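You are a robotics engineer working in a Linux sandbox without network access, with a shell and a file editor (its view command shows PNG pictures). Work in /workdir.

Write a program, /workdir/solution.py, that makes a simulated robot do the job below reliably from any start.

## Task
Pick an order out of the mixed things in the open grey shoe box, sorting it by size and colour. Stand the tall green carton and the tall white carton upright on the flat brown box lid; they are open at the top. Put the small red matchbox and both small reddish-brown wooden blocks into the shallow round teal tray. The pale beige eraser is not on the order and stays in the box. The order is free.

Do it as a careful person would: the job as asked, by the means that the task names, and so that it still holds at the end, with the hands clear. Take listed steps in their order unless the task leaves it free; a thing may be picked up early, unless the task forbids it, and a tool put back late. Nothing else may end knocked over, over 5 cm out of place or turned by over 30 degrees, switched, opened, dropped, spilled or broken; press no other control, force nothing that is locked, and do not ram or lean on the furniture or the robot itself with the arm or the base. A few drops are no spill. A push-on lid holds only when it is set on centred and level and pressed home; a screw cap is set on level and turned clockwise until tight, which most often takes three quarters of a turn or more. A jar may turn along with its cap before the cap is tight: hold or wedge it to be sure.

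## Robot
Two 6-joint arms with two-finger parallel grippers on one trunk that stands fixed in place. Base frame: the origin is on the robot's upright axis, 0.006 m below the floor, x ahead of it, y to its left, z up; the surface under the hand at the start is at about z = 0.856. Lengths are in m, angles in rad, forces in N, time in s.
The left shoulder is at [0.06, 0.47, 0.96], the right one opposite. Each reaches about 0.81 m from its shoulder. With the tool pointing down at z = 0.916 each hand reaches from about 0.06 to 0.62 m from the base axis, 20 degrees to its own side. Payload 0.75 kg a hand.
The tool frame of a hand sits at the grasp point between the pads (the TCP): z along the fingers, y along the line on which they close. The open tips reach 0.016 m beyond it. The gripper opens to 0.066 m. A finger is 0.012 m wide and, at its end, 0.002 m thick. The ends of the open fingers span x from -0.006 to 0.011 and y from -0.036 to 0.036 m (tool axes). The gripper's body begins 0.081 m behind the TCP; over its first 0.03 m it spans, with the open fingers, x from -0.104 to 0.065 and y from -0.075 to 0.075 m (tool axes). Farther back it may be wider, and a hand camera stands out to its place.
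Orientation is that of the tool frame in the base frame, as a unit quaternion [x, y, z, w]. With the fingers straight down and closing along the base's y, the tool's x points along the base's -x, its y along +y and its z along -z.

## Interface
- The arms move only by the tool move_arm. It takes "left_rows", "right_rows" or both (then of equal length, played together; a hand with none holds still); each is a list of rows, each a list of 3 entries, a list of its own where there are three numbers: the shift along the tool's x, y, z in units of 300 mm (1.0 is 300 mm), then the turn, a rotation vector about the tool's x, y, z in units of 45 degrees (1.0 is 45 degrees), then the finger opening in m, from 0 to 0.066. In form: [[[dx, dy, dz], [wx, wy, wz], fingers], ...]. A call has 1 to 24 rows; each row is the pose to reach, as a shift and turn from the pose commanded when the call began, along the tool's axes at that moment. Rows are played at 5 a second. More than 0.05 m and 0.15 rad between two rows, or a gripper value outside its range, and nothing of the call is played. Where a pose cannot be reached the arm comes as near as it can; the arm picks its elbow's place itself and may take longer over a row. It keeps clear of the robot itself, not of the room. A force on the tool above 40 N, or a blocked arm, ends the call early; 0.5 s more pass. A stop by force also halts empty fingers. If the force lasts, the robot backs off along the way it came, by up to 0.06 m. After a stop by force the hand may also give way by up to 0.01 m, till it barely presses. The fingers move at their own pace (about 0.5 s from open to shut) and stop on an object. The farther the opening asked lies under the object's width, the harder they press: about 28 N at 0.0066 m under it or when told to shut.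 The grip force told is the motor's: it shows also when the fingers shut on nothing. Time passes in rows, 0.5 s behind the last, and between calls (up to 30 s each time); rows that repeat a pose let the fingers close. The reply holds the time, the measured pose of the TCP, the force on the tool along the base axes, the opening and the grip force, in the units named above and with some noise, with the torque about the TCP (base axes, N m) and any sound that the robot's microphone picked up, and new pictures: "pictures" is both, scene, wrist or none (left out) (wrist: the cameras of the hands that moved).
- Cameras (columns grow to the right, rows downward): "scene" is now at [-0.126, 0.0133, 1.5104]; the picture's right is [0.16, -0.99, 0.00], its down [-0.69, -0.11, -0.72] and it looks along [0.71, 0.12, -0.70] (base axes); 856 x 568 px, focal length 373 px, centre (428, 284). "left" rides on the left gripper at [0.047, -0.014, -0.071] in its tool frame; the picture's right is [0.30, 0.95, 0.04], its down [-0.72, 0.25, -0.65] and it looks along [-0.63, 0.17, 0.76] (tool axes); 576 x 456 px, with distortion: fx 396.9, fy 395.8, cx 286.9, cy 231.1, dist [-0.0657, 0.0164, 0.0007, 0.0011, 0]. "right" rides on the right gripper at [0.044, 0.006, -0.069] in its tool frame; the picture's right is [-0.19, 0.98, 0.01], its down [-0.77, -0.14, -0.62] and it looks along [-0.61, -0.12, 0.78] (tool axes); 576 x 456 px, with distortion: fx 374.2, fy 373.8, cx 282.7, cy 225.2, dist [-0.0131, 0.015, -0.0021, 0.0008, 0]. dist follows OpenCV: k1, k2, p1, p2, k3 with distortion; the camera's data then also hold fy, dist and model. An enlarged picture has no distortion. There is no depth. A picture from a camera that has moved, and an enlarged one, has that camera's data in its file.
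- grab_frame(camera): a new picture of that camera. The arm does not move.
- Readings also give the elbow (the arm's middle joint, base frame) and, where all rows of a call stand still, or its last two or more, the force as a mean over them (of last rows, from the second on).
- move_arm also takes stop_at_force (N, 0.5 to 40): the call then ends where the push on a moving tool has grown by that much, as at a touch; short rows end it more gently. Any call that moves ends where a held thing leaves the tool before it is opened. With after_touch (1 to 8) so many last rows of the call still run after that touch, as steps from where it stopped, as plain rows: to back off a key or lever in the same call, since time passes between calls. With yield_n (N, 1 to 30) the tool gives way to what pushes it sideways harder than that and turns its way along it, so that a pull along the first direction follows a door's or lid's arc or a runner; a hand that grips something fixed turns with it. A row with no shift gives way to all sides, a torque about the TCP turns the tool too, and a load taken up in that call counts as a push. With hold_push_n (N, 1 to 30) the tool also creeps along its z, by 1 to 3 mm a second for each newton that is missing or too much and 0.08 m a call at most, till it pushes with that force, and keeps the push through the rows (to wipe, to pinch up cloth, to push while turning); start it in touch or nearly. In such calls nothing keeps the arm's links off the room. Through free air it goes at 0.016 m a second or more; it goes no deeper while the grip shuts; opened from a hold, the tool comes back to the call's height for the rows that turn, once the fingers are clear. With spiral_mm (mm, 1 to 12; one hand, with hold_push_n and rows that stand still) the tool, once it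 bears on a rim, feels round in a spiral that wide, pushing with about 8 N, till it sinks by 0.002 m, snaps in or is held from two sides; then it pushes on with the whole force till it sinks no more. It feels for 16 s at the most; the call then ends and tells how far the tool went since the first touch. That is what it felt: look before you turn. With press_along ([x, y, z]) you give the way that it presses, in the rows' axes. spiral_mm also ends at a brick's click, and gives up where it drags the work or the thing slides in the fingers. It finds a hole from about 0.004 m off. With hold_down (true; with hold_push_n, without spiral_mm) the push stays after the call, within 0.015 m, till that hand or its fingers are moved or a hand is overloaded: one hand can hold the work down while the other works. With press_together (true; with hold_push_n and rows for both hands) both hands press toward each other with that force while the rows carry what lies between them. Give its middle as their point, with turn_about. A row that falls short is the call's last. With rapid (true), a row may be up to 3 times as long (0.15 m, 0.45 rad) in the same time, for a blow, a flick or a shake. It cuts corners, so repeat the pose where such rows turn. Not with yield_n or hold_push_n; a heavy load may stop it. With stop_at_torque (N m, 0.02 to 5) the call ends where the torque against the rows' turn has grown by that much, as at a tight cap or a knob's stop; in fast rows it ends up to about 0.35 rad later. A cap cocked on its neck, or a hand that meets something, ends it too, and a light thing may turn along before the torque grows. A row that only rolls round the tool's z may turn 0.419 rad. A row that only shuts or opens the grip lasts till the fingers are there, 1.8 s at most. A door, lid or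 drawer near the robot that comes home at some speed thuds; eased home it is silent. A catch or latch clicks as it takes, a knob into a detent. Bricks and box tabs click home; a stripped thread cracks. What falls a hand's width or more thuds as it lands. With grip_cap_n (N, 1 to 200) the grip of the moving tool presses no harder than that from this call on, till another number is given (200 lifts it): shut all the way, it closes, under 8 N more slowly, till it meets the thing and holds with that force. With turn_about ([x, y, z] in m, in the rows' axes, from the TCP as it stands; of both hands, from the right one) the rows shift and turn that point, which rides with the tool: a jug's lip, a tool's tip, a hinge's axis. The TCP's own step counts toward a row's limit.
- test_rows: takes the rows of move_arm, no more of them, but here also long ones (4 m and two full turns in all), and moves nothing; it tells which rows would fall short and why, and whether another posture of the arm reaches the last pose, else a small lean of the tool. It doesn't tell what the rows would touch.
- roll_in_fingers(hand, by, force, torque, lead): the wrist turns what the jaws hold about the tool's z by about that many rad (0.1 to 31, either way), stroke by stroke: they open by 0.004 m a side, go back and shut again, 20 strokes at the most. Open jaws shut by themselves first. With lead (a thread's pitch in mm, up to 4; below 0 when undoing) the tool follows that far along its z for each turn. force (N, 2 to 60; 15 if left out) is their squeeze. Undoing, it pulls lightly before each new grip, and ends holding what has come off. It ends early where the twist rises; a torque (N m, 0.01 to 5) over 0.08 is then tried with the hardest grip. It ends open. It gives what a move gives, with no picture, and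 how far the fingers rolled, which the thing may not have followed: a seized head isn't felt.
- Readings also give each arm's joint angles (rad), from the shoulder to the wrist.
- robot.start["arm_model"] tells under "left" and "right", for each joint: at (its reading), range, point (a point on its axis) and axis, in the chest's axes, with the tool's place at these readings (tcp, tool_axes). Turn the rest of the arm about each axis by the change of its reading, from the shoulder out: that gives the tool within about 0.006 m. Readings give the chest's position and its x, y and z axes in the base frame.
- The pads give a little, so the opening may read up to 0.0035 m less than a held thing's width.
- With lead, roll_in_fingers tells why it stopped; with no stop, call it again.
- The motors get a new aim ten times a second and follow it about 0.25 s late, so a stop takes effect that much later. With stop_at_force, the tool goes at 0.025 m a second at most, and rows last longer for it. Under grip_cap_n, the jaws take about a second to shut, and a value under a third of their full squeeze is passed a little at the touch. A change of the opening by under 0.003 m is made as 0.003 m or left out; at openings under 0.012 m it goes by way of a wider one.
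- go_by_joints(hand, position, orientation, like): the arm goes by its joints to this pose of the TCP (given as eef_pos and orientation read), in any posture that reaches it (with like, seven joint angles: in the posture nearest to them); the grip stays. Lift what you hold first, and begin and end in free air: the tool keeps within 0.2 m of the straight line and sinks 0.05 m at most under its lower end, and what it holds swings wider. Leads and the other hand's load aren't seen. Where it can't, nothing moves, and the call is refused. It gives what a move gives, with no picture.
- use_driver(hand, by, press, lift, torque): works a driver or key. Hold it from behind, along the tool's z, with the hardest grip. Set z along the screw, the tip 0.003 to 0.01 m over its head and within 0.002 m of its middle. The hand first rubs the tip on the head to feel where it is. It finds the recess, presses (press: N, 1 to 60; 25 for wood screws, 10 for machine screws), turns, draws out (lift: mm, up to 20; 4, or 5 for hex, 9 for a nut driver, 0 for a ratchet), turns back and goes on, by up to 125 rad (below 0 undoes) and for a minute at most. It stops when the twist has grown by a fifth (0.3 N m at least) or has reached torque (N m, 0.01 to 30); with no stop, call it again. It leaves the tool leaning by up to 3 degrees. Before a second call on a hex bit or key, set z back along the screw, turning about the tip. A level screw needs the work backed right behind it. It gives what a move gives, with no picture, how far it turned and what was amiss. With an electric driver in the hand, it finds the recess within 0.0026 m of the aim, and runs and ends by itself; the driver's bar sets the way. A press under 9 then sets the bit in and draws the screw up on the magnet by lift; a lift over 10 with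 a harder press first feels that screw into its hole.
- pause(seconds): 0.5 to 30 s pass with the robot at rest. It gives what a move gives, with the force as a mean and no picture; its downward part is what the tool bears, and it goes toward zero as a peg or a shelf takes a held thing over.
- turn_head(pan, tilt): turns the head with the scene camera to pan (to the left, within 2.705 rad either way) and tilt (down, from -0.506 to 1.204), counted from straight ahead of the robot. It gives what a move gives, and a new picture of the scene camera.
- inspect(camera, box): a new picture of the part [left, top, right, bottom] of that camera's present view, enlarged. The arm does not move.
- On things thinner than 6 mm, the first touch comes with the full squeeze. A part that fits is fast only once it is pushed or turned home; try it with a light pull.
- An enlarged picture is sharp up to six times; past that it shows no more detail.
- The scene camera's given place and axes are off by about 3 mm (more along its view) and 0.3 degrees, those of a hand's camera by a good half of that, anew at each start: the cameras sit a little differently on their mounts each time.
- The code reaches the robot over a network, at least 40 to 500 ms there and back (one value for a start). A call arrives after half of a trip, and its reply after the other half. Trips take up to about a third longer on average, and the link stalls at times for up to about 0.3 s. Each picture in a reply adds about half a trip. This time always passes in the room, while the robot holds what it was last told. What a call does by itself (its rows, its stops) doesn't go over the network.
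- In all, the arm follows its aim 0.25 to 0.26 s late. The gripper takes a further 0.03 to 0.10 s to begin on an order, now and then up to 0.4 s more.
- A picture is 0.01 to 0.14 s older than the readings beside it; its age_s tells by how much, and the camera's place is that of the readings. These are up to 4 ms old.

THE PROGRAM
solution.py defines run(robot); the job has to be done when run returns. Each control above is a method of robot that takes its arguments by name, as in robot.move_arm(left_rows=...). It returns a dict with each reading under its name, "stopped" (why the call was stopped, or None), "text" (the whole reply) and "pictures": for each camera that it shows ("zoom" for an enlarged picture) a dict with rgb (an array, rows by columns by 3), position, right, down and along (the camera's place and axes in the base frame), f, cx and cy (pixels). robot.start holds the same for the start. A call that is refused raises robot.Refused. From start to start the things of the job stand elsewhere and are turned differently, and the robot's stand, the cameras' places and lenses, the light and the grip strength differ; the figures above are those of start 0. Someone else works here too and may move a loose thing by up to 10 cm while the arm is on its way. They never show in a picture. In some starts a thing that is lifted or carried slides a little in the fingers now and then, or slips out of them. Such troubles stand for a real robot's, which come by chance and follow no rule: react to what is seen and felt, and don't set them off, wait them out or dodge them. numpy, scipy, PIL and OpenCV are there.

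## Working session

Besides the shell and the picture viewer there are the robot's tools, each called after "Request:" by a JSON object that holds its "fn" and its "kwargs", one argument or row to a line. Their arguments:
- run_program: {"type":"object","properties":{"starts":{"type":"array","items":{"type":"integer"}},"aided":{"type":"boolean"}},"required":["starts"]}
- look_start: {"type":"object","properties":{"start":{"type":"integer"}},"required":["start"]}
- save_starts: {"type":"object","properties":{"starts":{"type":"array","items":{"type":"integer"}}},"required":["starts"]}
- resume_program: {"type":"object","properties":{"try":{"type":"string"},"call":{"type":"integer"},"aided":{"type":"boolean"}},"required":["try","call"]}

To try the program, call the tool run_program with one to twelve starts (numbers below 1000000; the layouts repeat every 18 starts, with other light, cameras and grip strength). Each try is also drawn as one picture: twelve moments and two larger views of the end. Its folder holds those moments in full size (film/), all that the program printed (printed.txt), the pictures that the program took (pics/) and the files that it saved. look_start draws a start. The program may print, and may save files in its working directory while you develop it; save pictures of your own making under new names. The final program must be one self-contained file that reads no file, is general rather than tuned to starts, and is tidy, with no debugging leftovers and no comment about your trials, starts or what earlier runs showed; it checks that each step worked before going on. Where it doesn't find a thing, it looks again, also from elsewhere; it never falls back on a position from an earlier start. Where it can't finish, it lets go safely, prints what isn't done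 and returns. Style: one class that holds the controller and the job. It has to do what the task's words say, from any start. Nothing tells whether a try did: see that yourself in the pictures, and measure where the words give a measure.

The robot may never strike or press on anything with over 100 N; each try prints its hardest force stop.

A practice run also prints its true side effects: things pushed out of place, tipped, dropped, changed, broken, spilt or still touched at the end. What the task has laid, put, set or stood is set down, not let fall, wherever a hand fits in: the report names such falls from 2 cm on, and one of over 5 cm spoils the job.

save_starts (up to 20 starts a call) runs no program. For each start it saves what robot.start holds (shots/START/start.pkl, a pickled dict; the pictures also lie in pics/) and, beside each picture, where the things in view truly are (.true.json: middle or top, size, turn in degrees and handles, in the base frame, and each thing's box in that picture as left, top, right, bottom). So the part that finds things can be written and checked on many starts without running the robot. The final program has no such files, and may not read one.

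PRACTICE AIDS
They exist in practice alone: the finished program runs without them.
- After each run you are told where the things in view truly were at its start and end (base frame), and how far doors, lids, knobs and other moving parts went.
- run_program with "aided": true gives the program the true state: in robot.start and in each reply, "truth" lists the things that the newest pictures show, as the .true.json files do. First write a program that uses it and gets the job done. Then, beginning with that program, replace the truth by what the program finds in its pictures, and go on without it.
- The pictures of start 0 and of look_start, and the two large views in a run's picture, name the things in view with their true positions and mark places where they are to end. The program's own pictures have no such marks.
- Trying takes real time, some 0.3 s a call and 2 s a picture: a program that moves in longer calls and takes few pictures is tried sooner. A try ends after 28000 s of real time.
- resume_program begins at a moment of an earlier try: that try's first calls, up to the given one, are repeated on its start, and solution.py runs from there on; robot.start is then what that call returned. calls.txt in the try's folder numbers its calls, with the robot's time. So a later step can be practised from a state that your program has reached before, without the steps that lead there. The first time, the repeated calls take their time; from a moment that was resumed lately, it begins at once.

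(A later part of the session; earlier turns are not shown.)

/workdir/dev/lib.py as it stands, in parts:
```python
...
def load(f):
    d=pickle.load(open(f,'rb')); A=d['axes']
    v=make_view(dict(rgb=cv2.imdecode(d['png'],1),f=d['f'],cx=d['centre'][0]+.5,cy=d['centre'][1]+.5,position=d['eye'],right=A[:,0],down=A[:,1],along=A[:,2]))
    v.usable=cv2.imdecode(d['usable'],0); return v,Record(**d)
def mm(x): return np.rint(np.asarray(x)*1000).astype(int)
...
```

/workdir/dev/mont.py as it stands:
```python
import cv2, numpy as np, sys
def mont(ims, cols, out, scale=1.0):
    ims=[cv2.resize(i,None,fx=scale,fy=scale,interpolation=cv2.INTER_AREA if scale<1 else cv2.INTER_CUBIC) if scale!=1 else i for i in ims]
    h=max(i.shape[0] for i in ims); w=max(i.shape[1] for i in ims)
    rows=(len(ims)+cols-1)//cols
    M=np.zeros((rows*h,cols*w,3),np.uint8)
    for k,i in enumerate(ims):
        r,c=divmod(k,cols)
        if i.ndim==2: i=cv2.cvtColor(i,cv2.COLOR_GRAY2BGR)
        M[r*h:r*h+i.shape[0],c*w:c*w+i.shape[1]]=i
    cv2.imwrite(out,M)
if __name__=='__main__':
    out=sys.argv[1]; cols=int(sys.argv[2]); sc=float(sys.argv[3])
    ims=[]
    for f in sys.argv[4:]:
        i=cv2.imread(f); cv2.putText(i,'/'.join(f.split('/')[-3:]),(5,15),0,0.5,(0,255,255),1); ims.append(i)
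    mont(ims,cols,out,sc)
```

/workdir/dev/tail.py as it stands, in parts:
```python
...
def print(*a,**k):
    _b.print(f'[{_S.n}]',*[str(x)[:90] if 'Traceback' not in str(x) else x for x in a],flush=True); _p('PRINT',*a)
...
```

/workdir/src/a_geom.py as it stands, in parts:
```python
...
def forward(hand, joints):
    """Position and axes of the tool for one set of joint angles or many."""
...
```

View /workdir/runs/023_start2014/film.png

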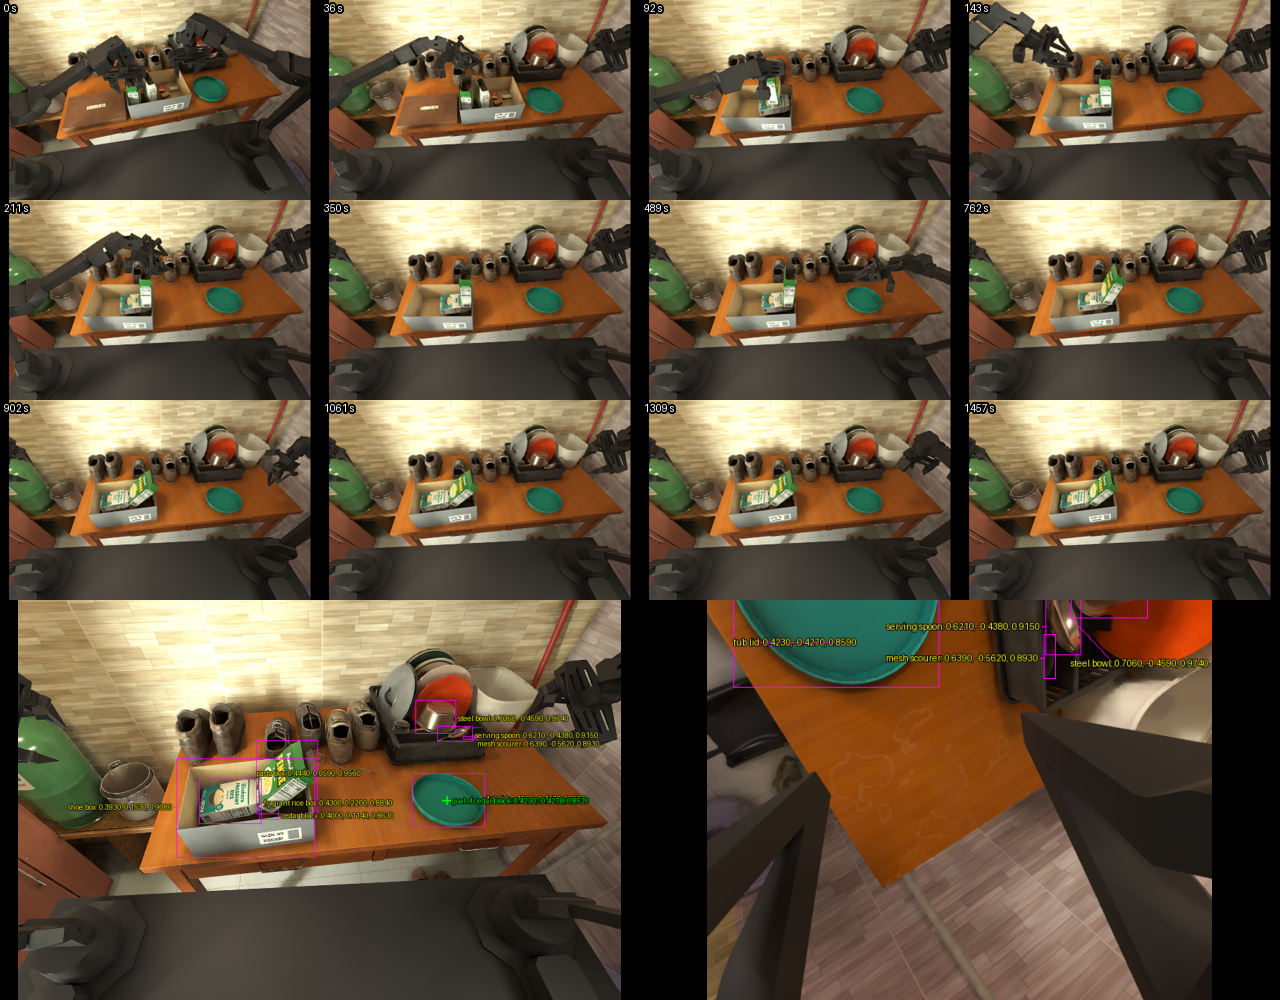

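```bash
cd /workdir && cp solution.py dev/solution_023.py; cat dev/lg.sh; bash dev/lg.sh 023_start2014 18 46 260; cat dev/tail.py
```

```text
awk -F'[][]' -v A=$2 -v B=$3 '{split($2,a," "); if (a[1]>=A && a[1]<=B) print}' /workdir/runs/$1/log.txt | cut -c1-${4:-200}
[ 21  56]   align [ -2  -4   1  -1  -8 -22] 0.72
[ 21  56] again green carton[400  36 855] y-3 s[129  60 178] m0.78 shift [ 2 -1 -1]
[ 22  59]   l [ 390   36 1068] lag [ 0  0 -3] F [-6 15 -4] M 0.22 w 66
[ 23  61]   l [ 391   36 1054] lag [ 1  0 -1] F [ 0 -3  5] M -0.2 w 66
[ 24  63]   l [ 391   37 1039] lag [1 1 0] F [ 1 -2  6] M -0.21 w 66
[ 25  64]   l [ 390   36 1024] lag [0 0 0] F [0 0 6] M -0.18 w 66
[ 26  66]   l [ 390   36 1009] lag [0 0 0] F [ 0 -2  7] M -0.24 w 66
[ 27  68]   l [390  35 994] lag [ 0 -1  1] F [ 0 -2  6] M -0.08 w 66
[ 28  70]   fingers left 0 0.057 24.2
[ 29  73]   l [ 392   37 1033] lag [ 1  1 10] F [  5 -11   0] M -0.04 w 52
[ 30  76]   l [ 385   43 1144] lag [ 0 -1 -2] F [  3  -4 -14] M 0.37 w 52
[ 32  85]   l [ 355  305 1143] lag [-1 -3  1] F [  7 -15   2] M 0.13 w 52
[ 33  85] around True box[396 -82 852] y4 s[220 320 120] m0.07 lid[324 168 852] y-3 s[209 308  35] m0.62 tray[ 418 -421  852] y0 s[208 208  21] m0.85 green carton[ 366  307 1004] y-3 s[129  60 179] m0.76 white carton[331 200 887] y10 s[109  46 160] m0.75
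[ 34  92] TEXT ['heard: thud'] [[1.12, 0.12, 1.43, -0.82, 1.22, -1.85]]
[ 35  96] TEXT ['stopped in row 17 (left hand): the force on the tool passed its limit at 44 N (the readings are from after the stop); the commanded pose is now the measured one'] [[1.17, 0.32, 1.41, -1.03, 1.08, -1.61]]
[ 36  97] anchor left [  0  -4 -24] 
[ 37  98] anchor right [ 2  0 -6] 
[ 38 101]   l [ 400   38 1089] lag [2 1 2] F [-6 13 -6] M 0.06 w 52
[ 39 103]   l [ 400   37 1087] lag [1 0 6] F [  3 -11  10] M -0.44 w 52
[ 40 105]   l [ 400   36 1086] lag [ 2 -1 10] F [  3 -14  14] M -0.42 w 52
[ 42 108]   fingers left 0.066 0.066 0.1
[ 43 111]   l [ 401   36 1180] lag [1 0 1] F [-10  22 -13] M 0.19 w 66
[ 43 111] PRINT Setback: the left arm stopped: stopped in row 17 (left hand): the force on the tool passed its limit at 44 N (the readings are from after the stop); the commanded pose is now the measured one


# ================= DEV TAIL
import time as _t, pickle as _pk, traceback as _tb, builtins as _b
np.set_printoptions(precision=1,suppress=True,linewidth=220)
_S=Record(n=0,me=None,k=0,log=[],view=None)
def _p(*a):
    with open('log.txt','a') as f: _b.print(f'[{_S.n:3d} {_S.me.readings["time_s"]:3.0f}]',*a,file=f)
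def print(*a,**k):
    _b.print(f'[{_S.n}]',*[str(x)[:90] if 'Traceback' not in str(x) else x for x in a],flush=True); _p('PRINT',*a)
def _mm(x): return np.rint(np.asarray(x)*1000).astype(int)
def _d(t): return f'{t.name}{_mm(t.position)} y{np.degrees(yaw_of(t)):.0f} s{_mm(t.size)} m{t.match:.2f}'
def _pd(p):
    if p.cost>99: return 'none'
    g=p.grasp
    return f'{p.cost:.1f} {g.hand} {p.thing.name} g{g.cost:.1f} w{getattr(g,"width",0)*1000:.0f}/{g.opening*1000:.0f} {np.rint(Rotation.from_matrix(g.axes@DOWN).as_euler("ZXY",degrees=True)).astype(int)} off{_mm(g.offset)} back{_mm(g.back)} -> {getattr(getattr(p,"holder",0),"name","DRAG")}{_mm(p.place)} tw{np.degrees(p.twist):.0f}'
def _save(v,ts,tag):
    im=v.rgb[...,::-1].copy(); im[v.usable==0]=im[v.usable==0]//2+np.uint8([60,0,0])
    for t in ts:
        for a in project(v,points_of(t,strokes_of(v,t,[o for o in ts if o is not t],150 if t.size.max()>.1 else 40)))[::2]:
            if abs(a).max()<3000: cv2.circle(im,(int(a[0]*16),int(a[1]*16)),16,(255,0,255),-1,cv2.LINE_AA,4)
    cv2.imwrite(f'v{_S.n:03d}_{tag}.jpg',im)
def _wrap(name,after):
    f=getattr(OrderPicker,name)
    def g(self,*a,**k):
        _S.me=self; r=f(self,*a,**k); after(self,r,*a,**k); return r
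    setattr(OrderPicker,name,g)
def _gw(name,after):
    f=globals()[name]
    def g(*a,**k):
        r=f(*a,**k); after(r,*a,**k); return r
    globals()[name]=g
def _call(s,r,c,**k):
    _S.n+=1
    ex=[l for l in r['text'].split('\n') if not l.startswith(('left_','right_','time_s','chest','head','stops so')) and 'joints allow' not in l and 'pics/' not in l]
    if c=='go_by_joints': _p('anchor',k['hand'],_mm(np.array(r[k['hand']+'_eef_pos'])-k['position']),r['stopped'] or '')
    if c in('move_arm','pause') and (ex or r['stopped']): _p('TEXT',ex,[s.joints(h).round(2).tolist() for h in SIDE if h+'_rows' in k])
_wrap('call',_call)
def _follow(s,r,h,P,A,pace=.033):
    if pace<.03 or norm(r)>.008: _p(' ',h[0],_mm(s.pose(h)[0]),'lag',_mm(r),'F',np.rint(s.readings[h+'_contact_force']).astype(int),'M',round(float(np.cross(s.pose(h)[1][:,1],UP)@s.readings[h+'_moment']),2),'w',_mm(s.readings[h+'_grip_width']))
_wrap('follow',_follow)
_wrap('set_fingers',lambda s,r,h,o,**k:'pictures' in k or _p('  fingers',h,round(o,3),s.readings[h+'_grip_width'],s.readings[h+'_finger_force']))
def _keep(s,r,*a,**k):
    _S.view=r
    _pk.dump(dict(png=cv2.imencode('.png',r.rgb)[1],f=r.f,centre=r.centre,eye=r.eye,axes=r.axes,usable=cv2.imencode('.png',r.usable)[1],things=s.things,small=s.small,
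        poses={h:s.pose(h) for h in SIDE},errors={h:s.arms[h].errors for h in SIDE},widths={h:s.readings[h+'_grip_width'] for h in SIDE}),open(f'd{_S.n:03d}_{a[0] if isinstance(a[0],str) else "scene"}.pkl','wb'))
def _play(s,r,h,P,A,**k):
    r=s.readings
    _S.log.append(dict(n=_S.n,hand=h,cmd=inverse(h,P[-1],A[-1]),q=s.joints(h),laden=s.arms[h].laden,drag=s.arms[h].drag,F=r[h+'_contact_force'],M=r[h+'_moment'],w=r[h+'_grip_width'],opening=s.arms[h].opening))
_wrap('play',_play)
_wrap('scene_view',_keep); _wrap('hand_view',_keep)
_gw('align',lambda r,*a:_p('  align',_mm(r[1]),f'{r[3]:.2f}'))
_gw('find_again',lambda r,v,t,o:(_p('again',_d(r),'shift',_mm(r.position-t.position)),_save(v,o+[r],'again')))
_gw('find_small',lambda r,v,p,o,*a:(_p('small:',*map(_d,r)),_save(v,o+r,'small')))
_wrap('survey',lambda s,r,*a:[_p('survey',_d(t)) for t in s.things.values()])
_wrap('measure_cartons',lambda s,r:[_p('measured',_d(s.things[n])) for n in CARTONS])
_wrap('calibrate',lambda s,r,h:(_p('calibrated',h,_mm(s.arms[h].errors)),[_save(v,s.others(),f'cal{i}') for i,v in enumerate(r)]))
_wrap('look_around',lambda s,r,*a:(_p('around',r,*[_d(t) if r else f'{t.match:.2f}' for t in s.things.values()]),_save(_S.view,list(s.things.values()),'around')))
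_wrap('plan_next',lambda s,r,*a:_p('PLAN',_pd(r)))
def run(robot):
    t0=_t.time()
    try: OrderPicker(robot).work()
    except Exception: print(_tb.format_exc())
    _pk.dump(_S.log,open('moves.pkl','wb'))
    _p('END real',round(_t.time()-t0),'cpu',round(_t.process_time()),'MB',__import__('resource').getrusage(0).ru_maxrss>>10)
```

```bash
cd /workdir && bash dev/lg.sh 023_start2014 0 21 260; ls runs/023_start2014 | head -30; ls runs/023_start2014/pics | head -20; python dev/mont.py /tmp/m.jpg 2 0.8 runs/023_start2014/v021_again.jpg runs/023_start2014/v033_around.jpg
```

```text
[  1   1] anchor left [  1  -1 -12] 
[  4   9] anchor left [ 2  0 -6] 
[  5  10] anchor right [ 1  2 -7] 
[  8  18] anchor right [ 2  0 -6] 
[ 12  19] survey box[396 -82 852] y4 s[220 320 120] m0.84
[ 12  19] survey lid[369 250 852] y4 s[208 308  35] m0.89
[ 12  19] survey tray[ 418 -421  852] y0 s[208 208  21] m0.86
[ 12  19] survey green carton[392  35 856] y-3 s[121  56 187] m0.83
[ 12  19] survey white carton[399 -44 856] y15 s[108  45 161] m0.79
[ 15  32]   align [  1  -2   1  28 -62 -16] 0.63
[ 17  36]   align [ -6  -1   1  10 -10   9] 0.69
[ 17  36] calibrated left [ 11  -1   1 -50  -8 -29  -4  -1   2]
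[ 17  36] measured green carton[398  37 856] y-3 s[129  60 179] m0.76
[ 17  36] measured white carton[401 -44 857] y15 s[110  46 160] m0.72
[ 17  36] PLAN 0.8 left green carton g0.7 w60/66 [180   0  54] off[-10   0 138] back[ 0  0 93] -> lid[366 307 887] tw0
[ 21  56]   align [ -2  -4   1  -1  -8 -22] 0.72
[ 21  56] again green carton[400  36 855] y-3 s[129  60 178] m0.78 shift [ 2 -1 -1]
calls.txt
d010_scene.pkl
d011_scene.pkl
d012_scene.pkl
d013_scene.pkl
d015_left.pkl
d017_left.pkl
d021_left.pkl
d033_scene.pkl
d048_scene.pkl
d050_left.pkl
d052_left.pkl
d054_left.pkl
d056_left.pkl
d059_scene.pkl
d061_left.pkl
d063_left.pkl
d065_left.pkl
d067_left.pkl
d070_scene.pkl
d072_left.pkl
d074_left.pkl
d076_left.pkl
d078_left.pkl
d081_scene.pkl
d083_left.pkl
d085_left.pkl
d087_left.pkl
d089_left.pkl
d092_scene.pkl
000_left.json
000_left.png
000_right.json
000_right.png
000_scene.json
000_scene.png
011_scene.json
011_scene.png
012_zoom.json
012_zoom.png
013_zoom.json
013_zoom.png
014_zoom.json
014_zoom.png
015_zoom.json
015_zoom.png
019_left.json
019_left.png
021_left.json
021_left.png
```

View /tmp/m.jpg

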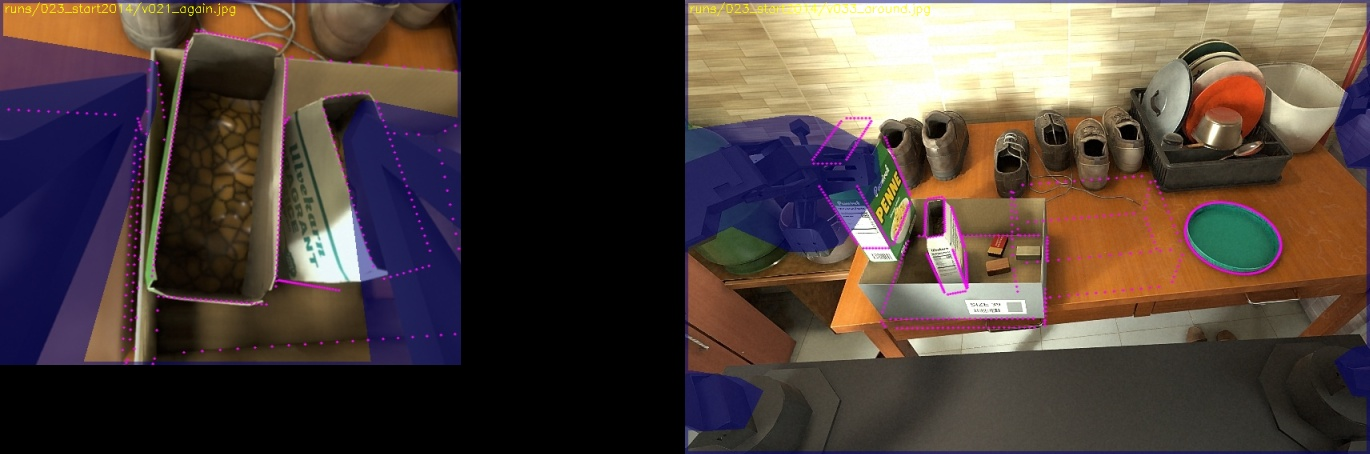

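```bash
cd /workdir && bash dev/lg.sh 023_start2030 14 40 230; echo; bash dev/lg.sh 023_start2006 14 52 230
```

```text
[ 16  31]   align [ -5  -7   5 -23   1  10] 0.67
[ 18  35]   align [ 0  2  3  2 -2  7] 0.61
[ 18  35] calibrated left [  6   0  -1  -4 -25  21  -2   0   3]
[ 18  35] measured green carton[359 -18 847] y-13 s[117  54 189] m0.77
[ 18  35] measured white carton[ 370 -100  847] y-2 s[114  48 171] m0.76
[ 18  35] PLAN 0.5 left green carton g0.4 w54/66 [180   0  42] off[ -9   0 151] back[ 0  0 91] -> lid[390 259 879] tw0
[ 22  54]   align [-1 -1 -5  1 16 -5] 0.68
[ 22  54] again green carton[356 -19 847] y-13 s[117  54 189] m0.74 shift [-3  0  0]
[ 23  57]   l [ 347  -17 1073] lag [ 0 -1 -1] F [0 2 4] M 0.1 w 66
[ 24  59]   l [ 348  -17 1057] lag [ 0  0 -2] F [  5 -13   6] M -0.21 w 66
[ 25  61]   l [ 348  -17 1045] lag [0 0 2] F [ 4 -9  5] M -0.19 w 66
[ 26  62]   l [ 347  -16 1032] lag [0 0 3] F [ 2 -3  7] M -0.2 w 66
[ 27  64]   l [ 347  -17 1013] lag [0 0 0] F [ 2 -4  6] M -0.2 w 66
[ 28  66]   l [347 -17 999] lag [0 0 1] F [ 1 -4  7] M -0.2 w 66
[ 29  68]   fingers left 0 0.0532 21.3
[ 30  70]   l [ 347  -16 1041] lag [ 0  1 14] F [ 0  1 -9] M 0.25 w 49
[ 31  72]   l [ 332    8 1153] lag [ 0  0 -1] F [  3  -1 -15] M 0.29 w 49
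[ 33  81]   l [ 379  257 1150] lag [-2 -4  4] F [ 11 -14   4] M 0.1 w 49
[ 34  81] around True box[ 360 -140  844] y-5 s[220 320 120] m0.09 lid[384 202 843] y-5 s[208 308  35] m0.29 tray[ 325 -550  843] y0 s[207 207  21] m0.86 green carton[390 259 996] y-13 s[117  54 189] m0.77 white carton[357 142 878
[ 35  85] TEXT ['heard: thud'] [[0.75, -0.32, 1.78, -0.39, 1.06, -2.53]]
[ 35  85]   l [ 379  257 1151] lag [-2 -3  4] F [ 4 -7  3] M 0.8 w 49
[ 36  87]   l [ 379  258 1147] lag [-2 -3  0] F [-5  0 -6] M 0.58 w 49
[ 37  88]   l [ 379  258 1147] lag [-2 -3  0] F [-1 -2  2] M 0.46 w 49
[ 38  88] around True box[ 360 -140  844] y-5 s[220 320 120] m0.09 lid[464  90 843] y-12 s[209 309  35] m0.61 tray[ 325 -550  843] y0 s[207 207  21] m0.86 green carton[390 259 996] y-13 s[117  54 189] m0.77 white carton[389 154 84
[ 40  99] TEXT ['stopped in row 17 (left hand): the force on the tool passed its limit at 40 N (the readings are from after the stop); the commanded pose is now the measured one'] [[1.23, 0.36, 1.21, -0.78, 1.12, -1.98]]

[ 15  26]   align [ 4  1 -7 39  3  5] 0.67
[ 17  30]   align [ -1  -5   1  13   0 -13] 0.72
[ 17  30] calibrated left [  4  10  -5 -27  30   2   2  -4   1]
[ 17  30] measured green carton[422 123 850] y-13 s[130  60 204] m0.84
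[ 17  30] measured white carton[416  47 850] y-20 s[106  44 157] m0.90
[ 17  30] PLAN 0.5 left green carton g0.4 w60/66 [180   0  36] off[ -8   0 167] back[ 0  0 90] -> lid[449 408 880] tw30
[ 21  47]   align [ 2  1 -2 -7  4  1] 0.71
[ 21  47] again green carton[423 123 849] y-13 s[130  60 204] m0.78 shift [0 0 0]
[ 22  50]   l [ 414  124 1090] lag [-1 -1  0] F [  6 -12   7] M -0.23 w 66
[ 23  51]   l [ 414  125 1076] lag [0 0 0] F [-1  1  0] M 0.2 w 66
[ 24  53]   l [ 415  125 1061] lag [0 0 0] F [ 0 -2  7] M -0.17 w 66
[ 25  54]   l [ 415  125 1047] lag [0 0 1] F [-3  3  2] M -0.08 w 66
[ 26  56]   l [ 414  124 1031] lag [ 0 -1  1] F [ 1 -2  7] M -0.2 w 66
[ 27  58]   l [ 415  125 1016] lag [0 0 1] F [ 0 -2  6] M -0.22 w 66
[ 28  60]   fingers left 0 0.0587 18.9
[ 29  62]   l [ 415  126 1053] lag [0 1 8] F [  1  -2 -10] M 0.04 w 53
[ 30  65]   l [ 409  128 1166] lag [-1 -1  0] F [  4  -3 -15] M 0.29 w 53
[ 32  73] TEXT ['heard: thud, thud'] [[0.35, -0.25, 1.61, -0.34, 1.23, -2.48]]
[ 32  73]   l [ 439  402 1164] lag [-1 -4  0] F [ 14 -10   3] M 0.13 w 53
[ 33  73] around True box[412   9 845] y-6 s[220 320 120] m0.08 lid[445 352 845] y-4 s[208 308  35] m0.24 tray[ 399 -366  845] y0 s[208 208  21] m0.84 green carton[449 408 997] y17 s[130  60 204] m0.84 white carton[503 474 880] y4
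[ 34  77]   l [ 440  402 1163] lag [-1 -3 -1] F [-1 -3 -9] M 0.74 w 53
[ 35  78]   l [ 441  402 1162] lag [ 0 -4 -2] F [-5  0 -8] M 0.4 w 53
[ 36  81]   l [ 432  270 1163] lag [ 2  1 -1] F [-10   9 -18] M -0.08 w 53
[ 37  81] around True box[412   9 845] y-6 s[220 320 120] m0.09 lid[445 352 845] y-4 s[208 308  35] m0.25 tray[ 399 -366  845] y0 s[208 208  21] m0.82 green carton[439 267 997] y-13 s[130  60 204] m0.84 white carton[490 346 880] y
[ 38  84]   l [ 432  269 1164] lag [1 0 0] F [ 0  0 -8] M -0.36 w 53
[ 39  86]   l [ 432  269 1164] lag [1 0 0] F [ 6 -1 -9] M -0.09 w 53
[ 40  87]   l [ 430  269 1167] lag [-1  1  3] F [10 -5 -4] M 0.08 w 53
[ 41  87] around True box[412   9 845] y-6 s[220 320 120] m0.08 lid[445 352 845] y-4 s[208 308  35] m0.26 tray[ 399 -366  845] y0 s[208 208  21] m0.84 green carton[439 267 997] y-13 s[130  60 204] m0.84 white carton[420 121 849] y
[ 42  90]   l [ 430  270 1166] lag [-1  1  2] F [ 2 -2  2] M -0.3 w 53
[ 43  92]   l [ 431  269 1162] lag [ 1  0 -2] F [-11   9 -17] M 0.06 w 53
[ 44  95]   l [ 440  401 1165] lag [-1 -4  1] F [14 -7  0] M 0.56 w 53
[ 45  95] around False 0.08 0.26 0.84 0.84 0.62
[ 46  99]   l [ 439  404 1071] lag [-1 -2  0] F [ 6 -2  1] M 0.11 w 53
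[ 47  99] around True box[412   9 845] y-6 s[220 320 120] m0.08 lid[445 352 845] y-4 s[208 308  35] m0.20 tray[ 399 -366  845] y0 s[208 208  21] m0.84 green carton[449 408 905] y17 s[130  60 204] m0.84 white carton[404 122 849] y1
[ 51 117] TEXT ['heard: crack', 'stopped in row 17 (left hand): the force on the tool passed its limit at 40 N (the readings are from after the stop); the commanded pose is now the measured one'] [[0.92, 0.03, 1.6, -0.52, 0.87, -2
[ 52 118] anchor left [  1  -3 -23] 
```

```bash
cd /workdir && cat dev/mv.py; python dev/mv.py runs/023_start2014 28 35; python dev/mv.py runs/023_start2006 28 33; python dev/mv.py runs/023_start2030 29 34; bash dev/lg.sh 023_start2033 28 90 200 | head -90
```

```text
import sys; sys.path.insert(0,'dev')
from lib import *
L=pickle.load(open(sys.argv[1]+'/moves.pkl','rb')); a,b=map(int,sys.argv[2:4])
for e in L:
    if a<=e['n']<=b: print(e['n'],e['hand'][0],'q',np.round(e['q'],2).tolist(),'q-cmd',mm(e['q']-e['cmd']),'tcp',mm(forward(e['hand'],e['q'])[0]),'cmd',mm(forward(e['hand'],e['cmd'])[0]),'F',np.rint(e['F']).astype(int),'M',np.round(e['M'],2).tolist(),int(e['laden']))
28 l q [1.17, 0.42, 1.49, -0.98, 1.04, -1.49] q-cmd [ 1  4  1 -3  2  3] tcp [397  46 985] cmd [397  46 987] F [ 2 -4  8] M [0.08, 0.19, 0.15] 0
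29 l q [1.16, 0.38, 1.44, -0.94, 1.09, -1.58] q-cmd [-2 48 17  3 -8  1] tcp [ 398   47 1023] cmd [ 397   48 1054] F [  5 -11   0] M [0.04, 0.07, -0.06] 1
30 l q [1.18, 0.3, 1.19, -0.84, 1.26, -1.82] q-cmd [-4 67 12 25  4 -4] tcp [ 390   50 1133] cmd [ 386   61 1175] F [  3  -4 -14] M [-0.36, 0.16, -0.3] 1
31 l q [1.18, 0.31, 1.2, -0.83, 1.26, -1.83] q-cmd [ 0 16  7 16  1 -5] tcp [ 389   47 1120] cmd [ 390   50 1133] F [-5 12 -8] M [-0.21, -0.19, -0.25] 1
32 l q [0.83, -0.5, 2.04, -0.7, 1.0, -2.06] q-cmd [ 8 43 -5 17 14 23] tcp [ 356  309 1134] cmd [ 354  317 1149] F [  7 -15   2] M [-0.13, 0.09, 0.33] 1
34 l q [1.12, 0.12, 1.43, -0.82, 1.22, -1.85] q-cmd [-2  7 28 14 -8  8] tcp [ 385  108 1130] cmd [ 387  108 1145] F [ -7  17 -14] M [-0.33, 0.1, -0.31] 1
28 l q [0.93, 0.13, 1.67, -0.49, 0.86, -2.21] q-cmd [ 4  2  4 -5 -4 -1] tcp [ 409  123 1020] cmd [ 411  124 1022] F [ 3 -7 12] M [0.73, 0.34, 0.42] 0
29 l q [0.92, 0.1, 1.59, -0.45, 0.94, -2.26] q-cmd [ 1 45 19  1 -1  5] tcp [ 410  125 1056] cmd [ 409  127 1085] F [  1  -2 -10] M [-0.06, -0.07, -0.06] 1
30 l q [0.93, 0.1, 1.22, -0.38, 1.27, -2.43] q-cmd [ 0 59 17  9  5  0] tcp [ 405  127 1170] cmd [ 399  138 1206] F [  4  -3 -15] M [-0.32, -0.1, -0.15] 1
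31 l q [0.93, 0.11, 1.23, -0.38, 1.27, -2.43] q-cmd [ 0 14  9  9  5 -2] tcp [ 404  125 1158] cmd [ 405  127 1170] F [-3  4 -7] M [-0.15, -0.25, -0.09] 1
32 l q [0.35, -0.25, 1.61, -0.34, 1.23, -2.48] q-cmd [ 8 42  6 18  6  8] tcp [ 437  400 1167] cmd [ 431  409 1187] F [ 14 -10   3] M [-0.21, 0.24, 0.07] 1
29 l q [1.23, 0.47, 1.29, -0.72, 1.09, -1.89] q-cmd [ 0  5 -2  3  4 -2] tcp [352 -10 999] cmd [ 352  -11 1001] F [ 1 -4  6] M [0.18, 0.23, 0.1] 0
30 l q [1.23, 0.43, 1.21, -0.69, 1.15, -1.96] q-cmd [-1 45 15  6 -3  1] tcp [ 353   -9 1041] cmd [ 352   -6 1072] F [ 0  1 -9] M [-0.24, 0.06, -0.11] 1
31 l q [1.25, 0.26, 1.16, -0.71, 1.22, -1.99] q-cmd [-3 66 14 20  6 -4] tcp [ 338   15 1151] cmd [ 335   27 1194] F [  3  -1 -15] M [-0.27, 0.11, -0.26] 1
32 l q [1.26, 0.26, 1.17, -0.7, 1.23, -1.99] q-cmd [ 3 10  8 10  4  0] tcp [ 335   13 1142] cmd [ 338   15 1151] F [-2  4 -2] M [-0.12, -0.17, -0.18] 1
33 l q [0.75, -0.32, 1.78, -0.39, 1.06, -2.53] q-cmd [ 8 41  2 14  0 20] tcp [ 382  263 1147] cmd [ 379  273 1164] F [ 11 -14   4] M [-0.04, 0.29, 0.15] 1
[ 28  76]   fingers left 0 0.0525 22.2
[ 29  77]   l [ 343  -58 1035] lag [0 0 2] F [  2  -3 -15] M 0.16 w 52
[ 32  85]   l [ 342  -59 1018] lag [-1  0  2] F [  1  -2 -14] M 0.13 w 52
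[ 34  91]   l [ 342  -59 1009] lag [-1  0 -2] F [-4 17 -5] M 0.3 w 52
[ 35  92]   l [ 342  -59 1004] lag [-1  0 -2] F [ 0 -3  1] M -0.18 w 52
[ 36  94]   l [ 343  -59 1004] lag [-1  0  3] F [-1 -4  4] M -0.28 w 52
[ 37  95]   l [ 343  -60 1003] lag [ 0 -1  7] F [ 0 -6  7] M -0.53 w 52
[ 39  98]   fingers left 0.066 0.066 0.1
[ 40 100]   l [ 345  -55 1095] lag [ 1 -1 -1] F [ 0  0 -9] M 0.11 w 66
[ 40 100] PRINT Setback: move_arm was refused: row 1 steps farther than a row can; nothing moved
[ 45 118] anchor left [ 2  0 -6] 
[ 46 118] around False 0.88 0.89 0.88 0.82 0.82
[ 46 118] PLAN 4.0 right green carton g0.6 w56/66 [180   0  54] off[-10   0 144] back[ 0  0 93] -> lid[321 102 890] tw75
[ 48 143]   align [  2  -9  -9 -56   0   4] 0.71
[ 50 147]   align [ 1 -2 -1 12  1  3] 0.84
[ 50 147] calibrated right [  3   2   6 -43  24  -3   2  -1  -2]
[ 54 160]   align [ 0  3  2  9 -5  3] 0.74
[ 54 160] again green carton[349 -62 861] y-20 s[122  56 186] m0.74 shift [-9  2  1]
[ 55 162]   r [ 340  -57 1078] lag [ 0  1 -4] F [ 6 23  4] M 0.26 w 66
[ 56 164]   r [ 340  -58 1063] lag [ 0  0 -4] F [ 6 22  4] M 0.19 w 66
[ 57 166]   r [ 339  -59 1050] lag [-1 -1 -2] F [ 4 19  2] M 0.27 w 66
[ 58 167]   r [ 339  -59 1035] lag [-1  0 -1] F [0 2 6] M 0.24 w 66
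[ 59 169]   r [ 339  -59 1020] lag [-1 -1 -1] F [0 2 5] M 0.27 w 66
[ 60 170]   r [ 339  -59 1004] lag [-1  0 -2] F [0 3 6] M 0.21 w 66
[ 61 172]   fingers right 0 0.0521 21.9
[ 62 174]   r [ 339  -58 1033] lag [-1  1 -1] F [  2   6 -13] M -0.26 w 52
[ 64 181]   r [ 324  -82 1157] lag [ 0 -1  0] F [ 4 13 -5] M 0.23 w 52
[ 67 192]   r [ 311   83 1152] lag [ 0  0 -3] F [ -8 -19 -12] M 0.16 w 52
[ 68 192] around False 0.79 0.84 0.72 0.82 0.80
[ 69 195]   r [ 316   94 1057] lag [ 0  0 -1] F [0 2 2] M 0.03 w 52
[ 70 195] around False 0.71 0.79 0.54 0.82 0.48
[ 71 198]   r [ 316   95 1046] lag [ 0  1 -1] F [-1  2  2] M 0.0 w 52
[ 72 199]   r [ 316   94 1040] lag [ 0  0 -1] F [0 2 3] M -0.03 w 52
[ 73 200]   r [ 316   95 1036] lag [ 0  1 -1] F [0 1 2] M 0.0 w 52
[ 74 202]   r [ 316   96 1034] lag [0 2 3] F [1 5 5] M 0.04 w 52
[ 75 203]   r [ 316   96 1033] lag [0 2 7] F [-2 -4  0] M 0.15 w 52
[ 76 205]   r [ 317   96 1033] lag [ 2  2 11] F [1 7 8] M 0.03 w 52
[ 78 208]   fingers right 0.066 0.066 0.0
[ 79 210]   r [ 317   96 1127] lag [ 0 -1  2] F [ -2 -10  -8] M -0.21 w 66
[ 83 225] anchor right [ 2  0 -6] 
[ 84 225] around False 0.88 0.88 0.88 0.75 0.88
[ 84 225] PRINT Setback: nothing is found that a hand can take to the lid
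[ 85 225] around False 0.89 0.88 0.87 0.76 0.87
[ 85 225] PRINT Setback: nothing is found that a hand can take to the lid
[ 86 225] around False 0.89 0.88 0.87 0.76 0.87
[ 86 225] PRINT Setback: nothing is found that a hand can take to the lid
[ 87 225] around False 0.88 0.88 0.87 0.77 0.87
[ 87 225] PRINT Setback: nothing is found that a hand can take to the lid
[ 88 225] around False 0.88 0.88 0.87 0.76 0.87
[ 89 225] small:
```

```bash
cd /workdir && ls runs/022_start1016/film runs/023_start2014/film runs/023_start2006/film runs/023_start2030/film; head -3 runs/022_start1016/calls.txt; sed -n 28,36p runs/023_start2014/calls.txt | cut -c1-200; cat dev/mkresume.py; bash dev/lg.sh 018_start1024 26 36 200;  python dev/mv.py runs/018_start1024 27 36
python - <<'E'
import sys,glob; sys.path.insert(0,'dev')
from lib import *
for r in sorted(glob.glob('runs/023_*')):
    L=pickle.load(open(r+'/moves.pkl','rb'))
    for a,b in zip(L,L[1:]):
        if a['hand']==b['hand'] and abs(b['cmd']-a['q']).max()<2e-3 and a['laden']:
            print(r,b['n'],b['hand'],mm(forward(a['hand'],a['q'])[0]),mm(forward(b['hand'],b['q'])[0]-forward(a['hand'],a['q'])[0]))
E
```

```text
runs/022_start1016/film:
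00_413s.png
01_418s.png
02_418s.png
03_442s.png
04_466s.png
05_466s.png
06_492s.png
07_492s.png
08_518s.png
09_547s.png
10_547s.png
11_575s.png

runs/023_start2006/film:
00_0s.png
01_25s.png
02_58s.png
03_105s.png
04_139s.png
05_189s.png
06_235s.png
07_293s.png
08_372s.png
09_519s.png
10_653s.png
11_776s.png

runs/023_start2014/film:
00_0s.png
01_36s.png
02_92s.png
03_143s.png
04_211s.png
05_350s.png
06_489s.png
07_762s.png
08_902s.png
09_1061s.png
10_1309s.png
11_1457s.png

runs/023_start2030/film:
00_0s.png
01_26s.png
02_59s.png
03_85s.png
04_117s.png
05_153s.png
06_208s.png
07_264s.png
08_329s.png
09_407s.png
10_509s.png
11_626s.png
1 1.2 s go_by_joints
2 3.1 s move_arm
3 7.3 s move_arm
28 70.3 s move_arm
29 73.1 s move_arm
30 76.0 s move_arm
31 80.4 s move_arm
32 84.9 s move_arm
33 85.3 s inspect
34 91.9 s move_arm
35 96.0 s move_arm
36 97.1 s go_by_joints
import sys,pickle,base64
d=pickle.load(open(sys.argv[1],'rb')); b=base64.b64encode(pickle.dumps((d['things'],d['errors']))).decode()
open('/workdir/solution.py','a').write(f'''
def _work(s):
    s.things,E=_pk.loads(__import__("base64").b64decode("{b}"))
    for h,a in s.arms.items(): a.errors,a.sightings=E[h],5; a.covariance=a.covariance/9; s.anchor(h)
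    s.scene=make_view(s.call("turn_head",pan=-.05,tilt=.85)["pictures"]["scene"])
    s.step_back(); s.repeat(s.next_small); print(len(s.small_in_tray()),"in tray")
OrderPicker.work=_work
_run=run
def run(robot):
    robot.start["pictures"]={{h:robot.grab_frame(camera=h)["pictures"][h] for h in SIDE}}
    _run(robot)
''')
[ 26  60]   l [ 393   30 1010] lag [-1  0  0] F [  9 -15   4] M -0.24 w 66
[ 27  62]   l [393  31 995] lag [-1  0  0] F [ 2 -2  6] M -0.26 w 66
[ 28  63]   fingers left 0 0.0573 22.7
[ 29  65]   l [ 393   32 1022] lag [ 0  0 -3] F [  2  -4 -14] M 0.18 w 57
[ 30  68]   l [ 374   53 1149] lag [-2 -1 -2] F [  3  -3 -14] M 0.34 w 57
[ 31  72]   l [ 365  302 1142] lag [ 0 -1  0] F [ 12 -10   4] M -0.28 w 57
[ 32  72] around False 0.88 0.83 0.83 0.76 0.79
[ 33  75]   l [ 365  304 1048] lag [0 1 0] F [-1  0  3] M -0.11 w 57
[ 34  75] around False 0.90 0.84 0.81 0.76 0.78
[ 35  77]   l [ 364  302 1038] lag [-1  0  1] F [-1  2  2] M -0.15 w 57
[ 36  79]   l [ 363  301 1033] lag [-2 -1  1] F [-1 -1  3] M -0.1 w 57
27 l q [1.08, 0.46, 1.27, -0.52, 1.17, -1.89] q-cmd [2 2 2 3 5 0] tcp [394  43 986] cmd [396  43 988] F [ 2 -2  6] M [0.28, 0.3, 0.22] 0
28 l q [1.08, 0.46, 1.27, -0.52, 1.17, -1.89] q-cmd [2 2 7 0 0 3] tcp [394  43 985] cmd [396  43 988] F [ 3 -7 10] M [0.29, 0.36, 0.17] 0
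29 l q [1.08, 0.44, 1.22, -0.51, 1.22, -1.93] q-cmd [ 0 69 20 10 -2  3] tcp [ 393   43 1012] cmd [ 393   46 1057] F [  2  -4 -14] M [-0.19, -0.15, -0.12] 1
30 l q [1.11, 0.23, 1.16, -0.54, 1.29, -1.95] q-cmd [ 0 63 19 14  4 -1] tcp [ 375   62 1138] cmd [ 372   73 1179] F [  3  -3 -14] M [-0.34, 0.1, -0.19] 1
31 l q [0.68, -0.36, 1.8, -0.32, 1.23, -2.43] q-cmd [ 5 42  4  2  8  2] tcp [ 359  306 1133] cmd [ 356  311 1149] F [ 12 -10   4] M [0.3, 0.38, 0.17] 1
33 l q [0.66, -0.36, 2.11, -0.38, 0.94, -2.29] q-cmd [ -5   4   6  19   5 -13] tcp [ 360  310 1040] cmd [ 362  309 1045] F [-1  0  3] M [0.14, 0.46, 0.1] 1
35 l q [0.67, -0.35, 2.14, -0.39, 0.91, -2.26] q-cmd [ -4   1   5  19   7 -10] tcp [ 359  310 1030] cmd [ 362  309 1033] F [-1  2  2] M [0.18, 0.51, 0.2] 1
36 l q [0.67, -0.35, 2.15, -0.4, 0.9, -2.26] q-cmd [ -1   1   5  19   7 -12] tcp [ 358  309 1025] cmd [ 362  309 1028] F [-1 -1  3] M [0.13, 0.47, 0.17] 1
runs/023_start1016 30 left [ 410  126 1045] [-2 -1 -9]
runs/023_start1016 32 left [ 405  127 1171] [ -1  -3 -12]
runs/023_start1016 62 left [400  44 997] [ -1   1 -10]
runs/023_start1016 64 left [ 392   57 1120] [-1 -1 -9]
runs/023_start2001 31 left [ 372    5 1044] [ -3  -1 -13]
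runs/023_start2001 33 left [ 353   30 1168] [ -2  -3 -11]
runs/023_start2001 69 right [ 350  -89 1019] [-2  0 -9]
runs/023_start2001 75 right [348 -18 995] [-1  0 -7]
runs/023_start2001 77 right [348 -16 995] [-1 -2 -7]
runs/023_start2001 79 right [348 -16 988] [ 0  0 -2]
runs/023_start2001 81 right [348 -17 987] [0 0 0]
runs/023_start2001 104 left [ 365   -5 1010] [ -3   0 -14]
runs/023_start2001 106 left [ 349   15 1133] [ -2  -3 -13]
runs/023_start2004 41 left [ 353   21 1041] [ -3  -1 -12]
runs/023_start2004 43 left [ 330   53 1165] [-1 -2 -9]
runs/023_start2004 76 right [374 -56 975] [-2 -1 -8]
runs/023_start2004 78 right [373 -55 999] [-2 -1 -9]
runs/023_start2004 84 right [329  -3 972] [-1  0 -8]
runs/023_start2004 86 right [330  -2 974] [ -1  -1 -10]
runs/023_start2004 110 left [ 334   -8 1009] [ -2   1 -12]
runs/023_start2004 112 left [ 318   16 1133] [ -1  -1 -12]
runs/023_start2006 31 left [ 405  127 1170] [  0  -2 -11]
runs/023_start2009 30 left [ 353  -29 1022] [ -1  -1 -15]
runs/023_start2009 32 left [ 334   -5 1148] [ -1  -3 -13]
runs/023_start2009 66 right [ 378  -96 1000] [-2 -1 -5]
runs/023_start2009 68 right [ 377  -96 1027] [ -2  -1 -10]
runs/023_start2009 74 right [ 339  -22 1001] [-1  0 -7]
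runs/023_start2009 76 right [ 339  -21 1002] [-1 -1 -8]
runs/023_start2009 101 left [ 337  -39 1022] [ -2   0 -14]
runs/023_start2009 103 left [ 318  -13 1148] [  0  -2 -13]
runs/023_start2012 30 left [ 354   -9 1033] [ -2   0 -11]
runs/023_start2012 32 left [ 339   16 1158] [ -2  -2 -10]
runs/023_start2012 68 right [ 364  -97 1006] [-2  0 -6]
runs/023_start2012 98 left [ 349  -27 1008] [ -1   0 -13]
runs/023_start2012 100 left [ 333   -4 1130] [ -1  -2 -11]
runs/023_start2013 30 left [ 403  173 1057] [-1  0 -8]
runs/023_start2013 61 left [ 395   89 1024] [ -2   1 -10]
runs/023_start2013 63 left [ 385  100 1146] [ -2  -2 -11]
runs/023_start2014 31 left [ 390   50 1133] [ -1  -3 -13]
runs/023_start2015 31 left [ 337  -51 1038] [ -1   0 -12]
runs/023_start2015 34 left [ 335  -53 1020] [ -1   0 -13]
runs/023_start2015 61 left [ 337  -51 1058] [2 1 2]
runs/023_start2015 63 left [ 329  -42 1166] [ -1  -2 -14]
runs/023_start2015 86 left [ 357  -36 1041] [ -2  -1 -14]
runs/023_start2015 88 left [ 338   -5 1168] [  0  -3 -12]
runs/023_start2015 123 right [ 332 -136 1138] [ -1   1 -11]
runs/023_start2015 130 right [ 336  101 1035] [ 0  0 -1]
runs/023_start2015 132 right [ 336  100 1033] [ 0  0 -1]
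runs/023_start2024 30 left [ 413  120 1037] [ -1   0 -12]
runs/023_start2024 32 left [ 390  142 1167] [  1  -1 -10]
runs/023_start2024 62 left [403  45 998] [ -2   1 -11]
runs/023_start2024 64 left [ 393   57 1122] [-1  1 -8]
runs/023_start2030 32 left [ 338   15 1151] [ -2  -2 -10]
runs/023_start2033 30 left [ 338  -51 1033] [ -1   0 -13]
runs/023_start2033 33 left [ 337  -51 1015] [ -1   1 -12]
runs/023_start2033 63 right [ 334  -54 1030] [-1  0 -8]
runs/023_start2033 65 right [ 320  -77 1154] [ -1   2 -10]
```

```bash
cd /workdir && cat dev/slides.py; cat > dev/t21.py <<'E'
import sys,glob; sys.path.insert(0,'dev')
from lib import *
n=0
for r in sorted(glob.glob('runs/0[12][0-9]_*')):
    try: L=pickle.load(open(r+'/moves.pkl','rb'))
    except Exception: continue
    seq=[]
    for e in L+[dict(opening=1,hand='x')]:
        if e.get('opening',1)==0: seq.append(e)
        elif seq:
            w=np.array([s['w'] for s in seq])*1000; n+=1
            if np.ptp(w)>1.2: print(r,seq[0]['n'],seq[0]['hand'],int(any(s['laden'] for s in seq)),w.round(1).tolist()[:9])
            seq=[]
print(n)
E
python dev/t21.py; python - <<'E'
import sys; sys.path.insert(0,'/workdir/dev')
import cv2,pickle,numpy as np
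ims=[]
for r,n in (('2014',33),('2006',33),('2030',34)):
    im=cv2.imread(f'/workdir/runs/023_start{r}/v{n:03d}_around.jpg'); print(im.shape)
    ims.append(cv2.resize(im[80:440,0:420],None,fx=1.4,fy=1.4))
cv2.imwrite('/tmp/m.jpg',np.hstack(ims))
E
```

```text
import glob,re,sys,collections
S=collections.defaultdict(list)
for r in sorted(sum([glob.glob(f'/workdir/runs/{a}_*') for a in sys.argv[1:]],[])):
    z=zg=None
    for l in open(r+'/log.txt'):
        m=re.search(r'PLAN [\d.]+ (\w)\w+ (\w+).* -> (\w+)',l)
        if m: plan=m.groups()
        m=re.search(r'   [lr] \[(.*?)\]',l)
        if m: z=int(m[1].split()[2])
        if re.search(r'fingers \w+ 0 ',l): zg=z
        elif 'fingers' in l and zg and 'PRINT' not in l:
            d=z-zg-(32 if plan[2]=='lid' else 0); S[plan].append((d,r.split('start')[1])); zg=None
for k in sorted(S): print(k,' '.join(f'{d}'+(f'({s})' if abs(d)>8 else '') for d,s in sorted(S[k])))
runs/012_start3 147 right 0 [51.1, 50.7, 50.7, 50.7, 50.7, 50.7, 50.3, 50.0, 49.6]
runs/013_start17 75 right 1 [50.7, 50.7, 52.0, 51.9, 51.9, 51.9, 51.9, 51.9, 51.9]
runs/013_start7 75 right 1 [48.5, 43.3, 43.3, 43.3, 43.3, 43.3, 43.3, 43.3, 43.3]
runs/014_start56 124 right 0 [33.5, 0.0, 0.0, 0.0]
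runs/014_start68 157 right 0 [27.3, 0.0, 0.0]
runs/015_start73 164 right 0 [30.4, 30.4, 30.4, 28.8, 28.8, 28.8, 28.8, 28.8, 28.8]
runs/015_start82 61 right 1 [49.7, 49.7, 49.7, 50.8, 50.8, 50.8, 51.0]
runs/016_start72 127 right 0 [47.9, 46.7, 46.7, 46.7]
runs/016_start82 181 right 0 [46.6, 46.6, 0.0, 0.0, 0.0, 0.0]
runs/018_start1010 202 right 0 [55.2, 55.2, 55.2, 54.1, 53.7, 53.7, 53.7, 53.7, 53.7]
runs/018_start1022 211 right 0 [32.8, 30.4, 30.4, 30.4, 30.4, 30.4, 30.4, 30.4, 30.4]
runs/020_start1016 8 right 0 [14.9, 0.0, 0.0, 0.0, 0.0, 0.0, 0.0, 0.0, 0.0]
runs/022_start1016 8 right 0 [15.5, 0.0]
runs/022_start1016 17 left 0 [2.5, 0.0, 0.0, 0.0, 0.0, 0.0, 0.0, 0.0, 0.0]
runs/023_start1016 167 right 0 [51.5, 50.5, 50.5, 50.2, 50.2, 50.2, 50.2, 50.5, 50.5]
runs/023_start2006 28 left 1 [58.7, 53.4, 53.4, 53.4, 53.4, 53.4, 53.4, 53.4, 53.4]
runs/023_start2014 28 left 1 [57.0, 52.0, 52.0, 52.0, 52.0, 52.0, 52.4, 52.0, 52.0]
runs/023_start2015 57 left 1 [52.2, 53.1, 2.5, 2.5, 2.5, 0.0]
runs/023_start2030 29 left 1 [53.2, 48.9, 48.6, 48.6, 48.6, 48.6, 48.6, 48.6, 48.6]
runs/023_start2033 133 right 0 [3.6, 0.0]
runs/023_start2033 143 left 0 [2.6, 0.0, 0.0, 0.0, 0.0, 0.0, 0.0, 2.6]
360
(568, 856, 3)
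(568, 856, 3)
(568, 856, 3)
```

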